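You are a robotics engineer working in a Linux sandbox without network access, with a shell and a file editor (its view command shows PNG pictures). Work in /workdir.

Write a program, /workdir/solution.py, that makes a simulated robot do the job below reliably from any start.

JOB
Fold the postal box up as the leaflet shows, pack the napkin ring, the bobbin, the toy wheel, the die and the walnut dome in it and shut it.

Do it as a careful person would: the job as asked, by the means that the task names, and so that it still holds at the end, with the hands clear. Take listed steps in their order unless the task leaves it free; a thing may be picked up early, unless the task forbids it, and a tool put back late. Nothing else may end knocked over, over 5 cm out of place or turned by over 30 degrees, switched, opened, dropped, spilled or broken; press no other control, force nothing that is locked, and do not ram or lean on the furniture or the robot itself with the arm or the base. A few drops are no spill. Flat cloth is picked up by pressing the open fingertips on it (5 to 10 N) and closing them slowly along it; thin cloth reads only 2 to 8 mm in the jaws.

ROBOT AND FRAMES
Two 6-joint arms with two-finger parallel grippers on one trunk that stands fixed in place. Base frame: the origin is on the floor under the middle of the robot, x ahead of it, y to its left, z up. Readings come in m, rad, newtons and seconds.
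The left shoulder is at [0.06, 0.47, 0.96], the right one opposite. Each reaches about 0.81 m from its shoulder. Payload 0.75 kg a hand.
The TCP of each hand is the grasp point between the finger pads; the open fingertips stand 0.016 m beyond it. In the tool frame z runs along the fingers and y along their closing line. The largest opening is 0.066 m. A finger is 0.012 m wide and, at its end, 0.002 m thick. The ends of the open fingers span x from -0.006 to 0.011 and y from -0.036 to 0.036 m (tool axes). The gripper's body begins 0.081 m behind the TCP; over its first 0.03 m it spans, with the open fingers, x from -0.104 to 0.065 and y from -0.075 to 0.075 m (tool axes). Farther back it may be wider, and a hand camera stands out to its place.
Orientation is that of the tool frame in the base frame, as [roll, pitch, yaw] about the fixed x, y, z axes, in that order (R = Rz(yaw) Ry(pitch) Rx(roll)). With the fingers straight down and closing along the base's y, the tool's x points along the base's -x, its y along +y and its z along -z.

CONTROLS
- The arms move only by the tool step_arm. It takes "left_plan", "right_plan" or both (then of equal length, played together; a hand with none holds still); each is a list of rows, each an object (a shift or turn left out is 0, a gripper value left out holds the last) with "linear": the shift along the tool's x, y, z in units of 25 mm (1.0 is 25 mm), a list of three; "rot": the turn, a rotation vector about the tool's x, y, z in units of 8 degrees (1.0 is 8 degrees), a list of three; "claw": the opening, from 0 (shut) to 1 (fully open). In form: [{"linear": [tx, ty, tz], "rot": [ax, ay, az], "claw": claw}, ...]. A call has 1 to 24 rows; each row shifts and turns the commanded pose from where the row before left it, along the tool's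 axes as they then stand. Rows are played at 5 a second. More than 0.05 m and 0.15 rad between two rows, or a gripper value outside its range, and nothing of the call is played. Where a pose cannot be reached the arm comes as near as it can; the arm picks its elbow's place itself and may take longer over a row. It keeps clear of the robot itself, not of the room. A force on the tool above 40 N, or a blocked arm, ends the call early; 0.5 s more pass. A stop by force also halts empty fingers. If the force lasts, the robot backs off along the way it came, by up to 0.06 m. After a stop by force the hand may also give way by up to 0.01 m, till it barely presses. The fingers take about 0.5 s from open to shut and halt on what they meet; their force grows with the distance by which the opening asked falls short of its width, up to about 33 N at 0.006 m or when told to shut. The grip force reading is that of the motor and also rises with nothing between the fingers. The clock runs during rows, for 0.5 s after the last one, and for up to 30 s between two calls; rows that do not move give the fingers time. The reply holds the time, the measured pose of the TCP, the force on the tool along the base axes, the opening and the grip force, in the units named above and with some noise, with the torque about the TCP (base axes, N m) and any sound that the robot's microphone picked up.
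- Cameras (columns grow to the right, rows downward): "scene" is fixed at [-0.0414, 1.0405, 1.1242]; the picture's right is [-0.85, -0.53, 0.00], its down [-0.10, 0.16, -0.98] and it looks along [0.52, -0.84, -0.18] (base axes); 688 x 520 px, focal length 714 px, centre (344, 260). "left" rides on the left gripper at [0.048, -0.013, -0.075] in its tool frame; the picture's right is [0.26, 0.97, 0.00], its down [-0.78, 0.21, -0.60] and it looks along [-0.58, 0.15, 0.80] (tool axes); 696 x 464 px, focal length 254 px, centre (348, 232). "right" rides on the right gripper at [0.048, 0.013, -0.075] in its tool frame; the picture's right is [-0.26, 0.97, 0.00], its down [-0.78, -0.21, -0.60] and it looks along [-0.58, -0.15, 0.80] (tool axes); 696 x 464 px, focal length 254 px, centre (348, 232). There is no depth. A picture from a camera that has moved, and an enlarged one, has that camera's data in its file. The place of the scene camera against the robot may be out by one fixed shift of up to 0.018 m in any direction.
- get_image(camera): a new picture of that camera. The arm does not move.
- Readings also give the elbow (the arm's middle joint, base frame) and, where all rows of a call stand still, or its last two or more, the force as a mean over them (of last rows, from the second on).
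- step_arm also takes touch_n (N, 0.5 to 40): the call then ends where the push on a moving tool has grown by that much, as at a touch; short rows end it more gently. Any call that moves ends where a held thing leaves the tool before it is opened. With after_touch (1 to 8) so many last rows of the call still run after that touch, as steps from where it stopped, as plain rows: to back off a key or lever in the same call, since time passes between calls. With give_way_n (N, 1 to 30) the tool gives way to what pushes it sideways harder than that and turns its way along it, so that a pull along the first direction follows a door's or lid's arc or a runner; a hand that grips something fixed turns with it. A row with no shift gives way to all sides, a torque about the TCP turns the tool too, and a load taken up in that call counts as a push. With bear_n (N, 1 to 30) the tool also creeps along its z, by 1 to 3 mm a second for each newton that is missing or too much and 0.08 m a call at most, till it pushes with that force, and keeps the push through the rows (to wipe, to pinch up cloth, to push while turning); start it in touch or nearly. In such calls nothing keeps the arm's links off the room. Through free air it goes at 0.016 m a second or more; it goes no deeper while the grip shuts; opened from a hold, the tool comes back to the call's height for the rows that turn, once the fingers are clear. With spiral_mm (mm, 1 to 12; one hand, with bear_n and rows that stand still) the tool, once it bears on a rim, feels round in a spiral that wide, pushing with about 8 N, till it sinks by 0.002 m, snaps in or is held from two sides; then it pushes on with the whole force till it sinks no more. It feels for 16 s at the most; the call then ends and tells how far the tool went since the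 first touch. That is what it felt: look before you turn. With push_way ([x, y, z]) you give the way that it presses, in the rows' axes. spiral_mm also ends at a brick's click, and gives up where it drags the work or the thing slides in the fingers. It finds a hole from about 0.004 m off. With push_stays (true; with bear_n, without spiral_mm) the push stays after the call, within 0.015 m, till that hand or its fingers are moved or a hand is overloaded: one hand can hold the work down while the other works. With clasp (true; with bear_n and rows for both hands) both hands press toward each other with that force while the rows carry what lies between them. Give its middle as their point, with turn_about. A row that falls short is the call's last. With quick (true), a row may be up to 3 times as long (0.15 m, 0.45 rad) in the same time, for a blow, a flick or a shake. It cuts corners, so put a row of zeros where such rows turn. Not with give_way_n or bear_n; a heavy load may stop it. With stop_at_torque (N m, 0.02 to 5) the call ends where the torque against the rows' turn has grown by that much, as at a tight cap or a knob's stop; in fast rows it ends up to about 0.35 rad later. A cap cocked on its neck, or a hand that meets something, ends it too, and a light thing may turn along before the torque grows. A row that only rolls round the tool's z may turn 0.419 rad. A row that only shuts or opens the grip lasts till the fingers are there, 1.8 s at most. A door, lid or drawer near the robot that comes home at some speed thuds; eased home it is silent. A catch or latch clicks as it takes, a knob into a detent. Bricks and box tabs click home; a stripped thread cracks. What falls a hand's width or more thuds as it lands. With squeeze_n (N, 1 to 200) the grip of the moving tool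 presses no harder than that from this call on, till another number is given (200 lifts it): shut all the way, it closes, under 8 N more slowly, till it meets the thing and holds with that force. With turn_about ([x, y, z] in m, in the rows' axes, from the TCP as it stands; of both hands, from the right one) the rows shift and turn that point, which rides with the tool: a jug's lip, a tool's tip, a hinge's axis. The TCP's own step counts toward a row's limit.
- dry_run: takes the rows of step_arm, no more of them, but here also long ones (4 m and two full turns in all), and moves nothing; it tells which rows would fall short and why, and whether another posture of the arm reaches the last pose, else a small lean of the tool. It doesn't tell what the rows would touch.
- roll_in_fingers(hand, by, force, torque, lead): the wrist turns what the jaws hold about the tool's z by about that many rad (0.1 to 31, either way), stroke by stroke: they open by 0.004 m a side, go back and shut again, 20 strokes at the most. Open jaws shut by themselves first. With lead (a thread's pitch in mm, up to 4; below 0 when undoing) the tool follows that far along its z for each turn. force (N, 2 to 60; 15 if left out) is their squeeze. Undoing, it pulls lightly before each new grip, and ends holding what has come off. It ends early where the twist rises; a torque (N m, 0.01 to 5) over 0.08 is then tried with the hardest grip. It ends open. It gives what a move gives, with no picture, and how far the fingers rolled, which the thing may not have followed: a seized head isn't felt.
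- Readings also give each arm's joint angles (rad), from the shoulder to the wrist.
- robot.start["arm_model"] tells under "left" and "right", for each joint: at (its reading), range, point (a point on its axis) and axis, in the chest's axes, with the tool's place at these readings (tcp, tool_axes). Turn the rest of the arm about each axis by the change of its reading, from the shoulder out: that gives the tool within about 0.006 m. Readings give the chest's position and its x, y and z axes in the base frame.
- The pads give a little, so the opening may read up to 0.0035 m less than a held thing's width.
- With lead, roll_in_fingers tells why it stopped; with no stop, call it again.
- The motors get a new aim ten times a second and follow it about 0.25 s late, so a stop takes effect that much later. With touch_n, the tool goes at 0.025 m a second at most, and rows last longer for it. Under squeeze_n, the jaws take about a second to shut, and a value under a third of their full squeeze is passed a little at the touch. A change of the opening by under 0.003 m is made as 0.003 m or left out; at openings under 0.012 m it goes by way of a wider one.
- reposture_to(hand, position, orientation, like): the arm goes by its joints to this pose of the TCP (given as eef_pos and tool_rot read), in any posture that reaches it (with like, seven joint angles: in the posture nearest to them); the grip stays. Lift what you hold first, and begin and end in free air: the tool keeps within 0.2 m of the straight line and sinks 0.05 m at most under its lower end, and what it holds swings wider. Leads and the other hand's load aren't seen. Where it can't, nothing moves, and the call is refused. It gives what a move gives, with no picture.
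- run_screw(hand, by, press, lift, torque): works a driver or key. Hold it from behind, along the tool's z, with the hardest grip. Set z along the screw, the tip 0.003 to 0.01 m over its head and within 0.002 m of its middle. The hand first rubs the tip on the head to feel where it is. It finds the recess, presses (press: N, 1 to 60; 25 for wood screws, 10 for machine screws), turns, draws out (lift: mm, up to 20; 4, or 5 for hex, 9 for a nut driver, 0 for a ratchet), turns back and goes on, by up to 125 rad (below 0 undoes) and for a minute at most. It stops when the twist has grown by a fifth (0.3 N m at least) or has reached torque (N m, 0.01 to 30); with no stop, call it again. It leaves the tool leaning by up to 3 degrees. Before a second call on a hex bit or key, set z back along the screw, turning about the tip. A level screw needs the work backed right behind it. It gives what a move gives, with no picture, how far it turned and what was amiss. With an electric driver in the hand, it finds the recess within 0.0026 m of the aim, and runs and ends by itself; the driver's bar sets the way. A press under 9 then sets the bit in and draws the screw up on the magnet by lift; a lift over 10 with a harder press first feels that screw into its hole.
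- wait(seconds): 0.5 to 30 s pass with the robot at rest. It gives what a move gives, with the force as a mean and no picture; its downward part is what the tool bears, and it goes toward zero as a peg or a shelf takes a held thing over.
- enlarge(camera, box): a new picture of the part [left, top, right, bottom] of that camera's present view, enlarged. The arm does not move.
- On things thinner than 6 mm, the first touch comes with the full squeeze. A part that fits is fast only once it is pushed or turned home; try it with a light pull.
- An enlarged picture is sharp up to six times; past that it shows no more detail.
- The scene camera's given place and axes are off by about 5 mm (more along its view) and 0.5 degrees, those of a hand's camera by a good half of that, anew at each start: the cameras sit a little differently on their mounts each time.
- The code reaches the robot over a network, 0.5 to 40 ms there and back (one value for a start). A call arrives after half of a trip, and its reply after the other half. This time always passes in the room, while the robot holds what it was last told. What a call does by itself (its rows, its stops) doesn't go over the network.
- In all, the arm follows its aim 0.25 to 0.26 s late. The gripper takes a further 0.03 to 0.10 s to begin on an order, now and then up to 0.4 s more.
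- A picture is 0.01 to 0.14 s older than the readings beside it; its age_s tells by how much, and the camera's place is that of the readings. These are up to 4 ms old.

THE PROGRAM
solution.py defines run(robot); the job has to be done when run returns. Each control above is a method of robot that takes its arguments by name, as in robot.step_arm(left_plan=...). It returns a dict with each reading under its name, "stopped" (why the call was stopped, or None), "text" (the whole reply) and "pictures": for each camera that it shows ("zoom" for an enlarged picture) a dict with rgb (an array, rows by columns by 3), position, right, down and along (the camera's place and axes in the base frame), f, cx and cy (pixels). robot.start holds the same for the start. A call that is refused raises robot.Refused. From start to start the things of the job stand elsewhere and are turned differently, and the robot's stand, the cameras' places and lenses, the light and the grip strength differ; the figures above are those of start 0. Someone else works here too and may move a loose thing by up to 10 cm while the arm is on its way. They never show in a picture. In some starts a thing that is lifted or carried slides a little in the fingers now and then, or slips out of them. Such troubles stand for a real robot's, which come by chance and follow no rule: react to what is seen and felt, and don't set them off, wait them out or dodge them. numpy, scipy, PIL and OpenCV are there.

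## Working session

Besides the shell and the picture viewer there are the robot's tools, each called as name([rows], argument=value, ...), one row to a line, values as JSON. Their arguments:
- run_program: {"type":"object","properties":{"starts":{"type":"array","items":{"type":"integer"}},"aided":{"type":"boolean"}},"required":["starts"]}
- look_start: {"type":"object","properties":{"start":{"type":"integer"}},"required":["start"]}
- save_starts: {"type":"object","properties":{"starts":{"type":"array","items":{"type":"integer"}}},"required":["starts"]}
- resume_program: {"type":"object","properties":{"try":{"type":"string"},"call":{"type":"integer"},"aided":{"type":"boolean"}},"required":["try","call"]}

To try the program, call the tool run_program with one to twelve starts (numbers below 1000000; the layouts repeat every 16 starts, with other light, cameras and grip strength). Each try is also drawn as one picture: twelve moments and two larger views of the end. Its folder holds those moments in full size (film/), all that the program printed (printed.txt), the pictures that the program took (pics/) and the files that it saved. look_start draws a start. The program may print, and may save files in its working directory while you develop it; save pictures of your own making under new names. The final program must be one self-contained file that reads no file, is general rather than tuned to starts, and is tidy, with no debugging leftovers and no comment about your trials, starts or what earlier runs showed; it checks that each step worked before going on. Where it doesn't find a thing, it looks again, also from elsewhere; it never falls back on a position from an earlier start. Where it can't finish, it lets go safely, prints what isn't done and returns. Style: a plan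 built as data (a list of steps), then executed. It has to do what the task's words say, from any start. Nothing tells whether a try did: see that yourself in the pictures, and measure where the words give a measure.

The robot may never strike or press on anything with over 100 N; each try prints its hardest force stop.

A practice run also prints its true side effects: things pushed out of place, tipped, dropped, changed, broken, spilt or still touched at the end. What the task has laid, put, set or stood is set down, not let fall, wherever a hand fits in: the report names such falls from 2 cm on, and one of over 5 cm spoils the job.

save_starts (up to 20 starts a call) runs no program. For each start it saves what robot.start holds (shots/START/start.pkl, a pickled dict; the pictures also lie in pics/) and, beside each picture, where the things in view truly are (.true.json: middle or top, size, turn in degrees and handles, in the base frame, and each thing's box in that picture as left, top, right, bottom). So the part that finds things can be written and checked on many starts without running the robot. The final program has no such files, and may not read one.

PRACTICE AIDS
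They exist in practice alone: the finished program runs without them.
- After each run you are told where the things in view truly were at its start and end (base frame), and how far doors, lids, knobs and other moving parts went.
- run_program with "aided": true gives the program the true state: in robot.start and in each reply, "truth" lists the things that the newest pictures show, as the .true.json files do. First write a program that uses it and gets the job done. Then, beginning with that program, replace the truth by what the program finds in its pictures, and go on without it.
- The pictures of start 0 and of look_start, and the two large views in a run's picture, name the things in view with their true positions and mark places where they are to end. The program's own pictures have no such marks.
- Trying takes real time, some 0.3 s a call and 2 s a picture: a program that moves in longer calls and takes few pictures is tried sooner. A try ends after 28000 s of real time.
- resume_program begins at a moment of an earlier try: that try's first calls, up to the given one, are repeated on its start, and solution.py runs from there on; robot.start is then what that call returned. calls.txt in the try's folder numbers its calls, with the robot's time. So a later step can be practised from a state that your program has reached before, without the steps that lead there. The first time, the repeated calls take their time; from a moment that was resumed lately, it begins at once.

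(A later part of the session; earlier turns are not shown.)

```bash
cd /workdir && cat src/j_two.py | sed -n 331,660p
```

```text
        note(world, arm, "upright", 2)
        if out > 14 or up > 40:
            raise Failed("the front wall does not come up")

    @staticmethod
    def click(world, arm, presser):
        """Press on the wall's top with the other hand and work the fingers till the tabs click into their slots."""
        if arm.clicked:
            return arm.grip(26 * MM)
        with suppress(Failed):
            pin(world, presser, 29)
            for opening in (9.5, 14, 6, 14, 9.5, 14):
                note(world, arm, "pressed", 2)
                if arm.clicked:
                    break
                arm.grip(opening * MM)
                if opening > 10:
                    arm.other.bear(world.to_base(presser.pose(1)), 32, shares=(1,))
                    note(world, arm.other, "more")
        if arm.clicked:
            arm.grip(26 * MM)
        unpin(world, presser)
        arm.grip(26 * MM if arm.clicked else OPEN)


def lid_height(angles):
    """How high the lid's end is, mm."""
    return crease("lid flap", angles)[0][2] / MM


class Lift:
    """Take the lid by its flap and lift it, pulled taut, till its end stays off the table."""

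    tries = 3
    what = "lift the lid"
    panels = ["back wall", "lid", "lid flap"]

    def done(self, world):
        return lid_height(world.angles) > 32

    def result(self, angles):
        return {**angles, "back wall": 18 * DEG}

    @staticmethod
    def pose(angles, back, along, flip, lean, out=15.0, opening=0.0):
        """The hold on the flap: as the lid lies, or with the lid straight and the back wall at an angle."""
        E, t = panel_frames(angles if back is None else {**angles, "back wall": back * DEG, "lid": 0.0})["lid flap"]
        R = axes(E[:, 0], flip * E[:, 2]) @ turn(Y_ * lean * DEG)
        return E @ (-292.4 - out, along, 0) * MM + t - R @ TIP, R, opening * MM

    def ways(self, angles):
        solids = panel_solids(angles, 8 * MM)
        holders, ways = pins([(-25, 0, 1.5), (0, 0, 1.5)], solids, panel_solids(angles, 4 * MM)), []
        for top, along, flip, lean in product((60, 50), (0, 25, -25), (1, -1), (0, 12, -12, 24, -24)):
            grip = along, flip, lean
            way = Way([self.pose(angles, None, *grip, 65, 30), *(self.pose(angles, b, *grip) for b in (None, 25, top)),
                       self.pose(angles, top / 2 - 3, *grip, 65, 30)],
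                      (lean / 45) ** 2 + abs(along) / 200 + (60 - top) / 50, [(-0.08, 0, 0)], grip=grip, top=top)
            if way.room(solids) > 0:
                ways.append(way.held_by("back", holders))
        return ways

    def do(self, world, way):
        arm = world.arms[way.hand]

        def at(back, *more):
            return world.to_base(self.pose(world.angles, back, *way.grip, *more))

        take_places(world, way, at(None, 65, 30), 25)
        world.look(arm.hand, ["lid flap"])
        arm.move([at(None, 42, 30)], free=True)
        arm.move([at(None, 15, 30)], free=True)
        arm.grip(0, squeeze_n=200)
        note(world, arm, "grip", 2)
        if not 0.8 * MM < arm.width < 4.5 * MM:
            raise Failed("the flap is not in the fingers")
        rest, B = springs_back("back wall", way.top - 12), box_frame(world.place)[1]
        up = np.linspace(np.arcsin(lid_height(world.angles) / 206) / DEG, way.top, 16)[1:]
        for part, pull in ((up[:9], 9), (up[9:], 9), (np.linspace(way.top, rest, 7)[1:], 0)):
            arm.play([(arm.joints_for(*at(back)[:2]), 0.0, 0, 0, B @ (-cos(back), 0, sin(back)) * pull) for back in part])
            note(world, arm, f"lid {part[-1]:.0f}", 2)
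        arm.grip(30 * MM)
        arm.move([at(rest, 65, 30)], step=12 * MM)
        unpin(world, way.holders[0])
        world.angles = {**world.angles, "back wall": rest * DEG}
        world.disturbed()
        world.inspect(arm.hand, self.panels)


class Raise:
    """Push the lid from behind with shut fingertips till the back wall stands."""

    tries = 3
    what = "raise the back wall"
    panels = ["back wall", "lid"]

    def done(self, world):
        return lid_height(world.angles) > 75 and bend(world.angles, "back wall") > 22

    def result(self, angles):
        return {**angles, "back wall": 34 * DEG, "lid": 0.0}

    @staticmethod
    def pose(back, lid, flip, side, lean, off=0.0):
        """The pose that holds the lid at these angles, or stays so many mm behind it."""
        E, t = panel_frames({"back wall": back * DEG, "lid": lid * DEG})["lid"]
        slope, inset = min(lean - (11.5 if flip < 0 else 20), 90 - back - lid), np.interp(back + lid, (100, 140), (28, 95))
        at = E @ (-292.4, 0, -1.5) * MM + t + (inset * np.array([sin(slope), 0, -cos(slope)]) - off * X_) * MM
        R = turn(X_ * side * DEG) @ axes(leaning(lean * DEG, -X_), flip * Y_)
        return at - R @ (TIP - X_ * flip * 4.8 * MM), R, 6 * MM

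    @staticmethod
    def course(angles):
        """The back wall's and the lid's angles along the way."""
        back, lid = bend(angles, "back wall"), bend(angles, "lid")
        return np.linspace((back, lid), (88, max(lid, 11) + 10 * (lid > 20)), int((88 - back) / 5) + 2)

    def swings(self, angles, course, leans):
        """The hand's figures, poses and cost for each way to push the lid along a course."""
        for hand in product((1, -1), (0, 15, -15, 28, -28), leans):
            first = self.pose(*course[0], *hand, 32)
            poses = [raised(first, 0.05), first, *(self.pose(*step, *hand) for step in course[::-4][::-1])]
            yield hand, poses, (hand[1] / 55) ** 2 + (hand[2] < leans[0]) * 0.15 + (hand[0] > 0) * 0.1

    @staticmethod
    def passed(angles, course):
        return [solid for back, lid in course[::-4]
                for solid in panel_solids({**angles, "back wall": back * DEG, "lid": lid * DEG}, 10 * MM)]

    def ways(self, angles):
        course, solids = self.course(angles), panel_solids(angles, 6 * MM)
        holders = pins([(0, 0, 1.5), (25, 0, 1.5)], self.passed(angles, course), panel_solids(angles, 4 * MM))
        ways = [Way(poses, cost, [(-0.08, 0, 0), (0.08, 0, 0)], figures=hand)
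                for hand, poses, cost in self.swings(angles, course, (34, 24))]
        return [way.held_by("back", holders) for way in ways if way.room(solids) > 0]

    def push(self, world, way):
        """Pin the box and push the lid along its course. Gives the hand's poses as a function, and the last angles."""
        arm = world.arms[way.hand]

        def at(step, off=0.0):
            return world.to_base(self.pose(*step, *way.figures, off))

        course = self.course(world.angles)
        take_places(world, way, raised(at(course[0], 32), 0.05), 22)
        arm.move([at(course[0], 32)], step=10 * MM, free=True)
        for part in np.array_split(course, 2):
            arm.move([at(step) for step in part], step=16 * MM, rest=0)
            note(world, arm, f"swing {part[-1].round()}", 2)
        return at, course[-1]

    def do(self, world, way):
        arm, (at, last) = world.arms[way.hand], self.push(world, way)
        back = np.linspace(last, (42, 0), 9)[1:]
        arm.move([at(step) for step in back] + [at(back[-1], 15), raised(at(back[-1], 15), 0.05)], step=20 * MM)
        unpin(world, way.holders[0])
        world.angles = self.result(world.angles)
        world.disturbed()
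        world.inspect(arm.hand, self.panels)


class Shut(Raise):
    """Lay the lid over, brace the box from behind, and tuck the flap in. Its spring is what holds the lid."""

    what = "shut the lid"
    LEVEL = np.linspace((88, 48), (88, 70), 6)[1:]              # the lid's way on once the box is no longer pinned

    def done(self, world):
        return lid_height(world.angles) < 76

    def result(self, angles):
        return {**angles, **dict.fromkeys(["back wall", "lid", "lid flap"], 90 * DEG)}

    @staticmethod
    def laid(angles):
        """Whether the lid has been laid over before. Pushed again, it would bring its wings down behind the ears."""
        return bend(angles, "lid") > 27

    def course(self, angles):
        rising = Raise.course(angles)
        if self.laid(angles):
            return rising * [1, 0] + [0, bend(angles, "lid")]
        return np.vstack([rising, np.linspace(rising[-1], (88, 48), 8)[1:]])

    @staticmethod
    def bracing(flip, side, behind=0.0, up=0.0):
        """One fingertip on the table and the other at the back wall."""
        R = turn(X_ * side * DEG) @ axes(leaning(32 * DEG, -X_), flip * np.array([cos(32), 0, sin(32)]))
        at = np.array([-138.5 - behind, 0, up - 1.5 + 4.8 * abs(sin(side))]) * MM
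        at[1] -= 0.056 * flip * R[1, 1]
        return at - R @ (TIP - Y_ * flip * 0.028), R, 0.056

    @staticmethod
    def tucking(flip, lean, slope, beyond, off=0.0, dip=22.6, opening=52):
        """One fingertip on the lid, which has this slope, and the other before the flap, so far beyond its crease."""
        E, t = panel_frames({"back wall": 88 * DEG, "lid": (92 - slope) * DEG})["lid"]
        R = axes(E @ (sin(dip), 0, cos(dip)), flip * E @ (-cos(dip), 0, sin(dip))) @ turn(Y_ * lean * DEG)
        at = E @ (-244.4 - beyond, 0, -1.5 - off - 4.8 * abs(sin(lean))) * MM + t
        return at - R @ (TIP - Y_ * flip * opening * MM / 2), R, opening * MM

    @staticmethod
    def landing(slope, off=0.0):
        """The figures for tucking with which the hand stands upright over the lid."""
        return slope, 30, off, slope + 0.6, np.interp(slope, (22, 45), (52, 66))

    def ways(self, angles):
        course, solids, ways = self.course(angles), panel_solids(self.result(angles), 6 * MM), []
        holders = pins([(83.2, v, 44.5) for v in (0, 35, -35)], self.passed(angles, course),
                       panel_solids(angles, 4 * MM, FRONT + NAMES[1:7]))
        first = self.landing(92 - course[-1, 1] if self.laid(angles) else 22, 4)
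        tuckers = [Way([raised(self.tucking(*hand, *first), 0.04),
                        *(self.tucking(*hand, *at) for at in ((17, -5), (9, -5), (0, -5, 0, -6, 66), (17, 29)))],
                       (hand[1] / 55) ** 2, [(0.08, 0, 0)], figures=hand)
                   for hand in product((1, -1), range(-30, 31, 10))]
        for (hand, poses, cost), flip in product(self.swings(angles, course, (32,)), (1, -1)):
            n, brace = len(poses), (flip, hand[1] * 0.7)
            poses = [*poses, self.pose(*self.LEVEL[-1], *hand), self.bracing(*brace, 15, 50), self.bracing(*brace)]
            if self.laid(angles):
                n, poses = 3, [self.bracing(*brace, 35, 50), self.bracing(*brace, 35), poses[-1]]
            way = Way(poses, cost, [(-0.14, 0, 0), (0.08, 0, 0)], figures=hand, brace=brace)
            if way.room(solids) > 0:
                ways.append(way.held_by("back", holders, slice(n)).held_by("back", tuckers, slice(min(n, len(poses) - 1), None)))
        return ways

    def do(self, world, way):
        arm, (holder, tucker), laid = world.arms[way.hand], way.holders, self.laid(world.angles)

        def tucking(*figures):
            return world.to_base(self.tucking(*tucker.figures, *figures))

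        if laid:
            take_places(world, way, world.to_base(way.pose(0)), 22)
            self.brace(world, arm, way, 35)
            unpin(world, holder)
        else:
            at, _ = self.push(world, way)
            unpin(world, holder)
            arm.move([at(step) for step in self.LEVEL], step=6 * MM)
            note(world, arm, "level", 2)
        world.angles = {**world.angles, "back wall": 88 * DEG, "lid": world.angles["lid"] if laid else 70 * DEG}
        world.disturbed(3 * MM, DEG)
        slope = 92 - bend(world.angles, "lid")
        world.travel(tucker.hand, raised(tucking(*self.landing(slope, 4)), 0.04))
        world.look(tucker.hand, ["lid", "lid flap"])
        arm.other.move([raised(tucking(*self.landing(slope, 4)), 0.01)], step=10 * MM, free=True)
        arm.other.move([*(tucking(*self.landing(s)) for s in np.linspace(slope, 22, 5)), tucking(17, 29)], step=6 * MM)
        note(world, arm.other, "on lid", 2)
        world.angles["lid"] = 75 * DEG
        if not laid:
            (p, R), forwards = arm.pose(arm.goal), level(world.place[2])
            arm.move([(p + UP * 0.015 - forwards * 0.008, R), (p + UP * 0.03 - forwards * 0.07, R)], step=12 * MM)
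            arm.swing(arm.joints_for(*world.to_base(self.bracing(*way.brace, 15, 50))[:2]), 0.056)
            self.brace(world, arm, way, 12)
        self.tuck(world, arm.other, tucking, tucker.figures[0])
        p, R = arm.pose()
        arm.move([(p + UP * 0.006, R), (p + UP * 0.07 - level(world.place[2]) * 0.03, R)], step=12 * MM)
        p, R = arm.other.pose()
        arm.other.move([(p + UP * 0.02, R)], step=3 * MM)
        note(world, arm.other, "off", 2)
        arm.other.move([(p + UP * 0.05 + level(world.place[2]) * 0.02, R)], step=8 * MM)
        world.angles = self.result(world.angles)
        world.disturbed()
        world.inspect(tucker.hand, self.panels)

    def brace(self, world, arm, way, behind):
        def at(*figures):
            return world.to_base(self.bracing(*way.brace, *figures))

        arm.move([at(behind, 7)], step=10 * MM, free=True)
        arm.settle(*at(behind - 10, 6)[:2], tries=1)
        arm.move([at(2, 6), at()], step=3 * MM, rest=0)
        arm.bear(at(), 24, -way.brace[0])
        note(world, arm, "braced", 2)
        world.shift(world.place + level(world.place[2]) * (world.point_in_box(arm.tip(way.brace[0]))[0] + 0.0895))

    @staticmethod
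    def tuck(world, arm, at, finger):
        back = -level(world.place[2])
        for beyond, force in (((24, 18, 13), 1), ((9, 5), 4), ((1, -2), 6), ((-5,), 7)):
            arm.trace([at(17, b) for b in beyond], finger, back * force - UP * 1.5, most=9)
            note(world, arm, f"tuck {beyond[-1]}")
        arm.insist(at(17, -5), finger, back * 7 - UP * 1.5)
        note(world, arm, "tucked", 2)
        for slopes in ((15, 13, 11), (9,)):
            arm.trace([at(slope, -5) for slope in slopes], finger, back * 7 - UP * 1.5, most=9)
        arm.insist(at(9, -5), finger, back * 7 - UP * 1.5)
        note(world, arm, "entered", 2)
        arm.trim = np.zeros(6)
        arm.trace([at(9, -5, 0, dip, opening) for dip, opening in ((21, 56), (18, 61), (14, 66), (9, 66), (4, 66))],
                  -finger, -UP * 2, most=4)
        note(world, arm, "clear", 2)
        for slopes in ((7, 5, 3), (2, 1)):
            arm.trace([at(slope, -5, 0, slope - 6, 66) for slope in slopes], -finger, -UP * 5, most=6)
        arm.insist(at(1, -5, 0, -5, 66), -finger, -UP * 5)
        note(world, arm, "home", 2)


class Home:
    """Press the lid down till it is flush with the walls."""

    tries = 3
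    what = "press the lid home"
    panels = ["back wall", "lid"]

    def done(self, world):
        return lid_height(world.angles) < 49

    def result(self, angles):
        return {**angles, "back wall": 90 * DEG, "lid": 90 * DEG}

    def ways(self, angles):
        return pins([(40, v, 42.5) for v in (0, 25, -25)], panel_solids(angles, 8 * MM), ())

    def do(self, world, way):
        arm = world.arms[way.hand]
        world.travel(arm.hand, world.to_base(way.pose(0)))
        pose = world.to_base(way.pose(1))
        arm.settle(*raised(pose, 38 * MM)[:2], tries=1)
        for heights in (range(32, 7, -4), (6, 3, 0)):
            arm.trace([raised(pose, up * MM) for up in heights], 0, -UP * 4, most=6)
        arm.insist(pose, 0, -UP * 4)
        note(world, arm, "home", 2)
        arm.move([raised(pose, 0.02), raised(pose, 0.06)])
        world.angles = self.result(world.angles)
        world.disturbed(2 * MM, DEG)
        world.inspect(arm.hand, self.panels)
```

```bash
cd /workdir && cat src/e_space.py src/f_world.py
```

```text
# ---------------------------------------------------------------- room for the arms
# A solid is (centre, axes, half sizes, radius of its upright corners).

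HAND_BLOCKS = [((-20, 20), (-75, 75), (88, 125)),               # x, y and distance from the fingertips, mm: rail,
               ((20, 65), (-25, 25), (88, 125)),                # hand camera,
               ((-75, -20), (-35, 35), (100, 130)),             # bracket,
               ((-120, -75), (-30, 30), (110, 155)),            # its end
               ((-35, 35), (-35, 35), (125, 216))]              # and wrist


def block(low, high, R=np.eye(3), origin=np.zeros(3), corner=0.0):
    low, high = np.array(low, float), np.array(high, float)
    return origin + R @ (low + high) / 2, R, np.abs(high - low) / 2, corner


def hand_points(step):
    grids = [np.meshgrid(*[np.linspace(a, b, int(np.ceil((b - a) / step)) + 1) for a, b in spans])
             for spans in HAND_BLOCKS]
    return (np.vstack([np.stack(g, -1).reshape(-1, 3) for g in grids]) * [1, 1, -1] + [0, 0, 16]) * MM


def finger_points(finger, heights):
    """Points round a shut finger (1 or -1 along the tool's y) at so many mm from its tip."""
    return np.array([(x, finger * y, 16 - h) for h in heights
                     for x in (max(-21, -2 - 0.36 * h), 2.7, min(18, 7.6 + 0.2 * h))
                     for y in (0.1 * h + 0.01, min(25, 2.7 + 0.43 * h))]) * MM


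BODY, CORNERS = hand_points(22), hand_points(76)
FINGERS = np.vstack([finger_points(finger, range(0, 89, 8)) for finger in (1, -1)])
FINGER_CORNERS = [72 * s + 6 * h + k for s in (0, 1) for h in (0, 2, 4, 6, 8, 11) for k in (1, 5)]
ROBOT = [block((-0.3, -0.61, 0.78), (0.183, 0.61, 0.846))]
ROBOT += [block((-0.03, y - 0.09, 0.84), (0.15, y + 0.09, 0.93), corner=0.09) for y in (0.47, -0.47)]


def placed(pts, p, R):
    """Points of the tool frame at each of many tool poses."""
    return p[..., None, :] + pts @ np.swapaxes(R, -1, -2)


def fingers_at(p, R, opening):
    return placed(FINGERS + np.sign(FINGERS) * Y_ * np.asarray(opening)[..., None, None] / 2, p, R)


def distance(pts, solids):
    """How far each point is from the nearest solid; below 0 inside one."""
    if pts.size > 60000:                                        # small batches stay in the processor's cache
        batches = np.array_split(pts.reshape(-1, 3), pts.size // 48000 + 1)
        return np.concatenate([distance(batch, solids) for batch in batches]).reshape(pts.shape[:-1])
    flat = np.ascontiguousarray(pts.reshape(-1, 3).T, "f4")
    least = np.ones(flat.shape[1], "f4")
    for centre, R, half, corner in solids:
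        edge = np.float32(half - [corner, corner, 0])[:, None]
        x, y, z = np.abs(np.float32(R.T) @ flat - np.float32(centre @ R)[:, None]) - edge
        across = np.maximum(x, y)
        if corner:
            across = np.hypot(np.maximum(x, 0), np.maximum(y, 0)) + np.minimum(across, 0) - corner
        least = np.minimum(least, np.maximum(across, z))
    return least.reshape(pts.shape[:-1])


def hand_solids(p, R, opening):
    fingers = ((-21, 18), (-opening / MM / 2 - 22, opening / MM / 2 + 22), (30, 88))
    tips = ((-12, 13), (-opening / MM / 2 - 12, opening / MM / 2 + 12), (0, 30))
    return [block(*((np.array(spans).T * [1, 1, -1] + [0, 0, 16]) * MM), R, p)
            for spans in [*HAND_BLOCKS, fingers, tips]]


def panel_solids(angles, thick, skip=()):
    """The panels that stand off the table, in the box frame."""
    solids = []
    for name, (R, t) in panel_frames(angles).items():
        poly = PANELS[name]["poly"]
        if name not in skip and (poly @ R[2, :2] + t[2]).max() > 6 * MM:
            solids.append(block((*poly.min(0), -thick), (*poly.max(0), thick), R, t))
    return solids


def link_points(hand, q, p, R):
    """Points along the middle of the forearm and the upper arm."""
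    waist, lift = q[..., 0] * (-1 if hand == "left" else 1), q[..., 1]
    out = 0.06 * np.cos(lift) + 0.3 * np.sin(lift)
    elbow = np.stack([out * np.cos(waist), out * np.sin(waist), 0.3 * np.cos(lift) - 0.06 * np.sin(lift)], -1)
    wrist = p - 0.2 * R[..., 2] - shoulder(hand)
    pts = [elbow + (wrist - elbow) * t for t in np.linspace(0, 1, 7)] + [elbow * 0.8, elbow * 0.6]
    return shoulder(hand) + np.stack(pts, -2)


def lifted(q, lift):
    """A posture changed by as much of a lift as keeps the wrist clear of the waist's axis."""
    for share in (1, 0.75, 0.5, 0.25, 0):
        _, upper, elbow, *_ = higher = q + share * lift
        if 0.06 * np.cos(upper) + 0.3 * (np.sin(upper) + np.sin(upper + elbow)) > 0.15:
            break
    return higher


def joint_margin(q):
    """How far a run of postures stays from the joints' ends and from where the arm is straight, rad."""
    low, high = np.array([-2.9, -1.6, 0.42, -2.9, 0.22, -2.95]), np.array([2.9, 1.15, 2.9, 2.9, 2.1, 2.95])
    margin = (np.minimum(q - low, high - q) * [1, 2, 1, 1, 1, 1]).min((-1, -2))
    leap = np.abs(np.diff(q, axis=-2)).max((-1, -2), initial=0)
    return np.where(leap < 2.2, np.nan_to_num(margin, nan=-1), -1)


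def tool_at(at, along, closing, finger=0, opening=0.0):
    """The pose (p, R, opening) that puts a fingertip, or the point between the tips, at a place."""
    R = axes(np.array(along, float), np.array(closing, float))
    return np.array(at, float) - R @ (TIP + Y_ * finger * opening / 2), R, opening


def level(angle):
    return np.array([np.cos(angle), np.sin(angle), 0.0])


def leaning(angle, towards):
    """The direction of the fingers when the hand leans by an angle towards a level direction."""
    return -UP * np.cos(angle) - towards * np.sin(angle)


def raised(pose, by):
    return (pose[0] + UP * by, *pose[1:])


class Way:
    """One way to do a step: the poses that the hand passes (box frame), its cost and its own figures."""

    def __init__(self, poses, cost, support=(), **figures):
        self.cost = cost
        self.support = np.array(support, float).reshape(-1, 3)  # points that need the table under them
        self.p, self.R, self.opening = (np.array(part) for part in zip(*poses))
        self.role = None                                        # which hand it is for: "left", "front" and so on
        self.helpers = []                                       # for each task of the other hand: its ways, and which suit
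        self.body = placed(BODY, self.p, self.R).astype("f4")
        self.fingers = fingers_at(self.p, self.R, self.opening).astype("f4")
        self.outline = np.vstack([*placed(CORNERS, self.p, self.R), *self.fingers[:, FINGER_CORNERS]])
        self.last = np.vstack([self.body[-1, ::3], self.fingers[-1, FINGER_CORNERS]])
        self.__dict__.update(figures)

    def pose(self, k):
        return self.p[k], self.R[k], self.opening[k]

    def room(self, solids, for_fingers=()):
        """The least gap of the hand's body to the table and to solids, and of its fingers to others."""
        return min(self.body[..., 2].min() - 8 * MM, distance(self.body, solids).min(),
                   distance(self.fingers, for_fingers).min())

    def held_by(self, role, holders, during=slice(None), allowed=True):
        """Give the other hand a task, to be done in one of those ways that these poses keep clear of."""
        mine = [solid for k in np.arange(len(self.p))[during] for solid in hand_solids(*self.pose(k))]
        theirs = np.reshape([holder.last for holder in holders], (-1, *self.last.shape))
        near = cKDTree(self.p[during] - 0.1 * self.R[during, :, 2]).query(theirs[:, ::4])[0].min(1) < 0.19
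        near[near] = distance(theirs[near], mine).min(1, initial=1) < 12 * MM
        self.role, self.helpers = role, [*self.helpers, (holders, np.flatnonzero(~near & allowed))]
        return self


# ---------------------------------------------------------------- what the robot knows

LOCAL = np.r_[[0.7 * MM] * 3, [0.2 * DEG] * 3]                  # pose error that changes from place to place
ARM_ERRORS = np.r_[np.array([1.2, 0.6, 0.9, 3.5, 2, 3]) * DEG, [1 * MM] * 3, [2.5 * MM] * 3, LOCAL]
HANDS = ("left", "right")
SIGHT = unit([-0.13, 0, 1])                                     # where a hand camera sees clear of the fingers
ITEMS = {"napkin ring": (42, 28), "bobbin": (34, 32), "toy wheel": (41, 20), "die": (30, 30),
         "walnut dome": (40, 28)}                               # width and height, mm


def arm_covariance(hand):
    """The covariance of an arm's errors. Its joints' offsets turn the hand far more than they shift it."""
    P, J = np.diag(ARM_ERRORS ** 2), forward(hand, np.array([0.7, 0.6, 1.4, 0, 1.1, 0.7]))[2][:3]
    shift = np.c_[J, np.zeros((3, 12))]
    return P - P @ shift.T @ np.linalg.solve(shift @ P @ shift.T + np.eye(3) * (5 * MM) ** 2, shift @ P)


def box_frame(place):
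    """Origin and axes of the box frame for a place (x, y, heading), or for many."""
    x, y, heading = np.moveaxis(np.asarray(place, float), -1, 0)
    c, s, zero = np.cos(heading), np.sin(heading), 0 * x
    B = np.stack([np.stack(row, -1) for row in ((c, -s, zero), (s, c, zero), (zero, zero, zero + 1))], -2)
    return np.stack([x, y, zero + TABLE + HALF], -1), B


def rest_pose(hand):
    return tool_at(np.r_[shoulder(hand)[:2] + (0.22, 0), 1.08], -UP, Y_, 0, OPEN)


def item_solid(name, at, floor=TABLE):
    width, height = np.array(ITEMS[name]) * MM
    radius = width / 2 * (1.35 if name == "die" else 1)
    return block((-radius, -radius, 0), (radius, radius, height), origin=np.r_[at[:2], floor], corner=radius)


def spreads(angles, free, spread):
    """How far each panel may be from where it is believed to be."""
    loose = {NAMES[k] for name in free for k in CARRIED[name]} | {name for name in angles if abs(angles[name]) > 4 * DEG}
    return np.array([spread if name in free else 4 if "ear" in name and PANELS[name]["parent"] in loose else
                     1.2 if name in loose else 0.4 for name in NAMES[1:]]) * DEG


class World:
    """The arms, the box and the things round it; one filter follows the arms' errors and the box's place."""

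    def __init__(self, robot):
        self.robot = robot
        self.x = np.zeros(39)
        self.P = block_diag(*map(arm_covariance, HANDS), np.zeros((3, 3)))
        self.arms = {hand: Arm(robot, hand, self.x[18 * k:18 * k + 18]) for k, hand in enumerate(HANDS)}
        self.arms["left"].other, self.arms["right"].other = self.arms["right"], self.arms["left"]
        self.angles = dict.fromkeys(NAMES[1:], 0.0)
        self.table = None                                       # the top as a solid
        self.fixed = list(ROBOT)                                # solids to keep clear of
        self.items = {}                                         # x, y and turn of each thing that lies on the table
        self.packed = {}                                        # the same of each that lies in the box

    @property
    def place(self):
        return self.x[36:]

    def to_base(self, pose):
        t, B = box_frame(self.place)
        return (t + B @ pose[0], B @ pose[1], *pose[2:])

    def to_box(self, pose):
        t, B = box_frame(self.place)
        return ((pose[0] - t) @ B, B.T @ pose[1], *pose[2:])

    def point_in_box(self, at):
        t, B = box_frame(self.place)
        return (at - t) @ B

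    def boxed(self, at):
        """Whether a place of the table lies between the box's four walls."""
        return self.angles["front wall"] > 60 * DEG and np.abs(self.point_in_box(np.r_[at[:2], 0])[:2]).max() < 0.078

    def disturbed(self, shift=5 * MM, spin=2 * DEG):
        """The box may have moved by about so much."""
        self.P[36:, 36:] += np.diag([shift, shift, spin]) ** 2

    def shift(self, place):
        """The box, and what is in it, has gone to another place."""
        local = {name: self.point_in_box(np.r_[at[:2], 0]) for name, at in self.packed.items()}
        self.place[:] = place
        for name, at in local.items():
            self.packed[name][:2] = self.to_base((at, np.eye(3)))[0][:2]

    def camera(self, hand, pose=None):
        """Where a hand's camera is, or would be at a pose of the tool."""
        arm = self.arms[hand]
        p, R = pose[:2] if pose else arm.pose()
        return p + R @ arm.mount[0], R @ arm.mount[1]

    def picture(self, hand):
        return self.robot.get_image(camera=hand)["pictures"][hand]

    def fit(self, hand, view, angles, free=(), spread=8):
        """Fit the card's silhouette in a hand's picture. Gives the fit and what the filter needs to take it in."""
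        arm, k = self.arms[hand], 18 * HANDS.index(hand)
        keep, arm.travel, near = np.exp(-arm.travel / 0.7), 0.0, slice(k + 12, k + 18)
        self.x[near] *= keep
        self.P[near] *= keep
        self.P[:, near] *= keep
        self.P[near, near] += np.diag(LOCAL ** 2) * (1 - keep ** 2)
        (p, R), (t, B), c = arm.pose(), box_frame(self.place), self.camera(hand)[0]
        H, lever = np.zeros((6, 39)), np.eye(6)
        lever[:3, 3:] = -skew(c - p)
        H[:, k:k + 6], H[:, near] = lever @ forward(hand, arm.q)[2], lever
        H[:3, k + 6:k + 9], H[:3, k + 9:k + 12] = R, np.eye(3)
        H[0, 36] = H[1, 37] = H[5, 38] = -1
        H[:3, 38] = -cross(UP, c - t)
        H = np.vstack([B.T @ H[:3], B.T @ H[3:]])
        prior = np.diag(np.r_[np.zeros(6), spreads(angles, free, spread)] ** 2)
        prior[:6, :6] = S = H @ self.P @ H.T + np.diag([0.2 * MM] * 3 + [0.05 * DEG] * 3) ** 2
        fit = view.fit(*self.to_box(self.camera(hand)), angles, prior)
        return fit and dict(fit, gain=self.P @ H.T @ np.linalg.inv(S), prior=S)

    def take_in(self, fit):
        self.x += fit["gain"] @ fit["x"][:6]
        self.P -= fit["gain"] @ (fit["prior"] - fit["cov"][:6, :6]) @ fit["gain"].T
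        self.angles = fit["angles"]

    # ---- moves in free air

    def obstacles(self, hand, but=None, arms=True, thick=4 * MM):
        """All solids that this arm has to keep clear of; with no thickness given to the card, the box is left out."""
        t, B = box_frame(self.place)
        solids = [(t + B @ c, B @ R, half, 0) for c, R, half, _ in panel_solids(self.angles, thick)]
        solids = self.fixed + (solids + [item_solid(*item) for item in self.packed.items()]) * (thick > 0)
        solids += [item_solid(name, at) for name, at in self.items.items() if name != but]
        return solids + self.other_arm(hand) * arms

    def other_arm(self, hand):
        other = self.arms[hand].other
        links = link_points(other.hand, other.q, *other.pose())
        return [block(at - 0.035, at + 0.035) for at in links] + hand_solids(*other.pose(), other.width)

    def crowded(self, hand, pose):
        """Whether the other arm is in the way of a hand that goes to this pose."""
        return distance(placed(BODY, *pose[:2]), self.other_arm(hand)).min() < 0.05

    def gaps(self, hand, p, R, opening):
        """How far the arm stays from everything at each of these tool poses."""
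        solids = self.obstacles(hand)
        pts = np.concatenate([placed(BODY, p, R), fingers_at(p, R, opening)], -2)
        links = link_points(hand, np.nan_to_num(self.arms[hand].joints_for(p, R)), p, R)
        return np.minimum(np.minimum(distance(pts, solids), pts[..., 2] - TABLE).min(-1),
                          distance(links, solids).min(-1) - 0.035)

    def travel(self, hand, pose):
        """Bring a hand to a pose (p, R, opening) of the base frame, over whatever stands between."""
        arm = self.arms[hand]
        start, end = arm.goal, arm.joints_for(*pose[:2])
        if np.isnan(end).any():
            raise Failed(f"out of the {hand} arm's reach")
        best = None
        for up in (0, 0.12, 0.25, 0.4, 0.6, 0.85):
            for back in (0, 0.35, 0.7)[:3 if up else 1]:
                lift = up * np.array([0, -1, back, 0, 0.3 * back, 0])
                corners = np.array([start, lifted(start, lift), lifted(end, lift), end])
                qs = np.vstack([np.linspace(a, b, int(np.abs(b - a).max() / 0.06) + 2)
                                for a, b in zip(corners, corners[1:])])
                p, R = (np.array(part) for part in zip(*map(arm.pose, qs)))
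                gaps = self.gaps(hand, p, R, max(arm.width, pose[2]))
                ends = np.min([gaps[k] + 0.3 * np.linalg.norm(p - p[k], axis=1) + 0.015 * np.abs(qs - qs[k]).max(1)
                               for k in (0, -1)], 0)
                short = (np.minimum(ends - 3 * MM, 35 * MM) - gaps).max()
                if best is None or short < best[0] - 2 * MM:
                    best = short, gaps.min() - min(gaps[0], gaps[-1], 0), corners[1:]
            if best[0] <= 0:
                break
        if best[1] < -2 * MM:
            raise Failed(f"the {hand} arm has no free way")
        arm.swing(best[2], pose[2])

    def passage(self, hand, name, start, end, lowest=0.0):
        """Poses that carry a thing between two holds, round the raised lid and no higher than need be, to a least height."""
        arm, solids = self.arms[hand], self.obstacles(hand, name, arms=False)
        (p0, R0), (p1, R1), ups = start, end, np.array([15, 30, 46, 62]) * MM
        spin = wrap(np.arctan2(*(R1 @ R0.T)[1::-1, 0]))
        tip0, tip1, ts = p0 + R0 @ TIP, p1 + R1 @ TIP, np.linspace(0, 1, 25)[:, None]
        side, best = cross(UP, unit(tip1 - tip0 + 1e-6)), (-9, None)
        for bulge, whole in product((0, 0.06, -0.06, 0.12, -0.12, 0.2, -0.2), (0, -np.sign(spin))):
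            tips = tip0 + (tip1 - tip0) * ts + side * bulge * np.sin(np.pi * ts)
            R = box_frame(ts * UP * (spin + 2 * np.pi * whole))[1] @ R0
            p = tips - R @ TIP + ups[:, None, None] * UP
            load = tips * [1, 1, 0] + (TABLE + ups[:, None, None] + 0.034) * UP
            gaps = np.min([distance(placed(BODY, p, R), solids).min(2) - 0.012, distance(load, solids) - 0.034,
                           distance(fingers_at(p, R, ITEMS[name][0] * MM), solids).min(2) - 0.005], 0)
            k = np.minimum(gaps, 0.005).argmax(0)
            k[-1] = max(k[-1], np.searchsorted(ups, lowest))
            k = np.max([np.pad(k, 2, "edge")[n:n + len(k)] for n in range(5)], 0), np.arange(len(k))
            q = arm.joints_for(p[k], R)
            if joint_margin(q) > -0.05 and np.abs(q[-1] - arm.joints_for(p[k][-1], R1)).max() < 0.1:
                score = min(gaps[k].min(), 0.004) - 0.01 * abs(bulge) - 0.002 * abs(whole)
                best = max(best, (score, list(zip(p[k], R))), key=lambda option: option[0])
            if best[0] > 0.003:
                break
        return best[1] if best[0] > -0.012 else None

    def ferry(self, hand, name, start, end, lowest):
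        poses = self.passage(hand, name, start, end, lowest)
        if not poses:
            raise Failed(f"there is no way to carry the {name}")
        self.arms[hand].move(poses[:1], step=8 * MM, rest=0)
        self.arms[hand].move(poses[2::2], step=25 * MM, spin=8 * DEG, free=True)

    def rest(self, hand):
        """Draw an arm back over the robot's deck."""
        if np.linalg.norm(self.arms[hand].pose()[0] - rest_pose(hand)[0]) > 0.03:
            self.travel(hand, rest_pose(hand))

    def vantages(self, hand, target, reach, tilts, lowest=0.0):
        """Tool poses from which a hand's camera sees a point from so far, with how far the joints have to go."""
        arm = self.arms[hand]
        sights = [leaning(tilt * DEG, level(side * DEG)) for tilt in tilts for side in range(0, 360, 30 if tilt else 360)]
        clear = axes(SIGHT, arm.mount[1][:, 0]).T
        R = np.array([axes(sight, level(yaw * DEG)) @ clear for sight in sights for yaw in range(0, 360, 20)])
        p = target - reach * R @ SIGHT - R @ arm.mount[0]
        q = arm.joints_for(p, R)
        far = (np.abs(q - arm.goal) * [1, 1, 1, 0.5, 0.5, 0.5]).max(1)
        i = np.flatnonzero((joint_margin(q[:, None]) > 0.08) & (p[:, 2] > lowest))
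        i = i[self.gaps(hand, p[i], R[i], OPEN) > 0.025] if len(i) else i
        return [((p[k], R[k], OPEN), far[k]) for k in i[np.argsort(far[i])]]

    # ---- looking at the box

    def explain(self, hand, view, free, spread):
        """The better of two fits: from the believed angles, and from those that cover most of the card."""
        fit = self.fit(hand, view, self.angles, free, spread)
        if free and (spread > 5 or not (fit and fit["sound"])):
            camera = (fit["c"], fit["R"]) if fit and fit["sound"] else self.to_box(self.camera(hand))
            angles = view.scan(*camera, fit["angles"] if fit and fit["sound"] else self.angles, list(free))
            other = self.fit(hand, view, angles, free, 8)
            if other and (not fit or (other["sound"], other["cover"] - 150) > (fit["sound"], fit["cover"])):
                return other
        return fit

    def match(self, hand, view, free=(), spread=8, searches=((0.04, 9), (0.14, 45))):
        """Take in what a picture shows of the box, searching for it if need be. Tells whether it was made out."""
        fit, kept = self.explain(hand, view, free, spread), (self.place.copy(), self.P.copy())
        for span, swing in searches:
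            if fit and fit["sound"]:
                break
            score, place = search_box(view, *self.camera(hand), self.angles, kept[0], span, swing)
            if score > 0.25:
                self.shift(place)
                self.disturbed(12 * MM, 4 * DEG)
                fit = self.explain(hand, view, free, spread)
                if not (fit and fit["sound"] and fit["count"] > 70):
                    self.shift(kept[0])
                    fit, self.P = None, kept[1].copy()
        seen(self, hand, fit, free)
        if fit and fit["sound"]:
            self.take_in(fit)
        return bool(fit and fit["sound"])

    def look(self, hand, free=(), held=()):
        """Check and refine the box's place from where the hand is; held are the bodies in its fingers."""
        view, was = View(self.picture(hand)), self.place.copy()
        view.hide(grown(view.drawn(*self.camera(hand), held), 10))
        if not self.match(hand, view, free, 3):
            card, ground = view.cover(*self.to_box(self.camera(hand)), self.angles)
            if ground > 0.2 * card + 1000:
                raise Moved("the box is not where it was")
        if np.linalg.norm((self.place - was) * [1, 1, 0.15]) > 0.022:
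            raise Moved("the box has moved")

    def viewpoints(self, hand, free):
        """Poses to see the box from, first those that tell most about its place and these panels' angles."""
        arm, options, (t, B) = self.arms[hand], [], box_frame(self.place)
        pts = edge_points(self.angles, np.isin(EDGE_PANEL, CARRIED[free[-1]] if free else range(8)))[0]
        screens = [((c - t) @ B, B.T @ R, *size) for c, R, *size in self.fixed + self.other_arm(hand)]
        sweep = [block((-0.3, -0.08, 0), (0.1, 0.08, 0.22), B, t)] * ("lid" in free)
        for reach in (0.24, 0.32):
            near = self.vantages(hand, t + B @ pts.mean(0) * 0.8, reach, (0, 18, 36, 52), TABLE + 0.11)
            near = [(pose, far) for pose, far in near if distance(fingers_at(*pose), sweep).min() > 0][:130]
            for pose, far in near[:10] + near[10::3]:
                camera = self.to_box(self.camera(hand, pose))
                options.append((arm.view.doubt(*camera, self.angles, free, screens) + 0.8 * far, pose))
        return sorted(options, key=lambda option: option[0])

    def inspect(self, hand, free=()):
        """Measure the box's place and these panels' angles, from elsewhere and with the other hand if need be."""
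        tried = []
        for attempt, hand in enumerate([hand, hand, self.arms[hand].other.hand, hand]):
            if attempt:
                self.rest(self.arms[hand].other.hand)
            if attempt == 3:
                self.rest(hand)
                self.search_scene()
            options = [option for option in self.viewpoints(hand, free)
                       if all(np.linalg.norm(option[1][0] - at) > 0.1 for at in tried[-2:] * (attempt < 3))]
            if options:
                self.travel(hand, options[0][1])
                tried.append(options[0][1][0])
                believed = self.angles                          # a view chosen for quite other angles is not trusted
                if measure(self, hand, free, options[0][0]) and (
                        attempt or all(abs(self.angles[name] - believed[name]) < 20 * DEG for name in free)):
                    return
        raise Failed("the box can't be made out")

    def search_scene(self):
        """Find the box anew with the scene camera."""
        view = View(self.picture("scene"))
        score, place = search_box(view, *stated_camera(view.pic), self.angles, self.place, 0.9, 180)
        if score < 0.2:
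            raise Failed("the box is not to be seen")
        self.shift(place)
        self.disturbed(40 * MM, 8 * DEG)
```

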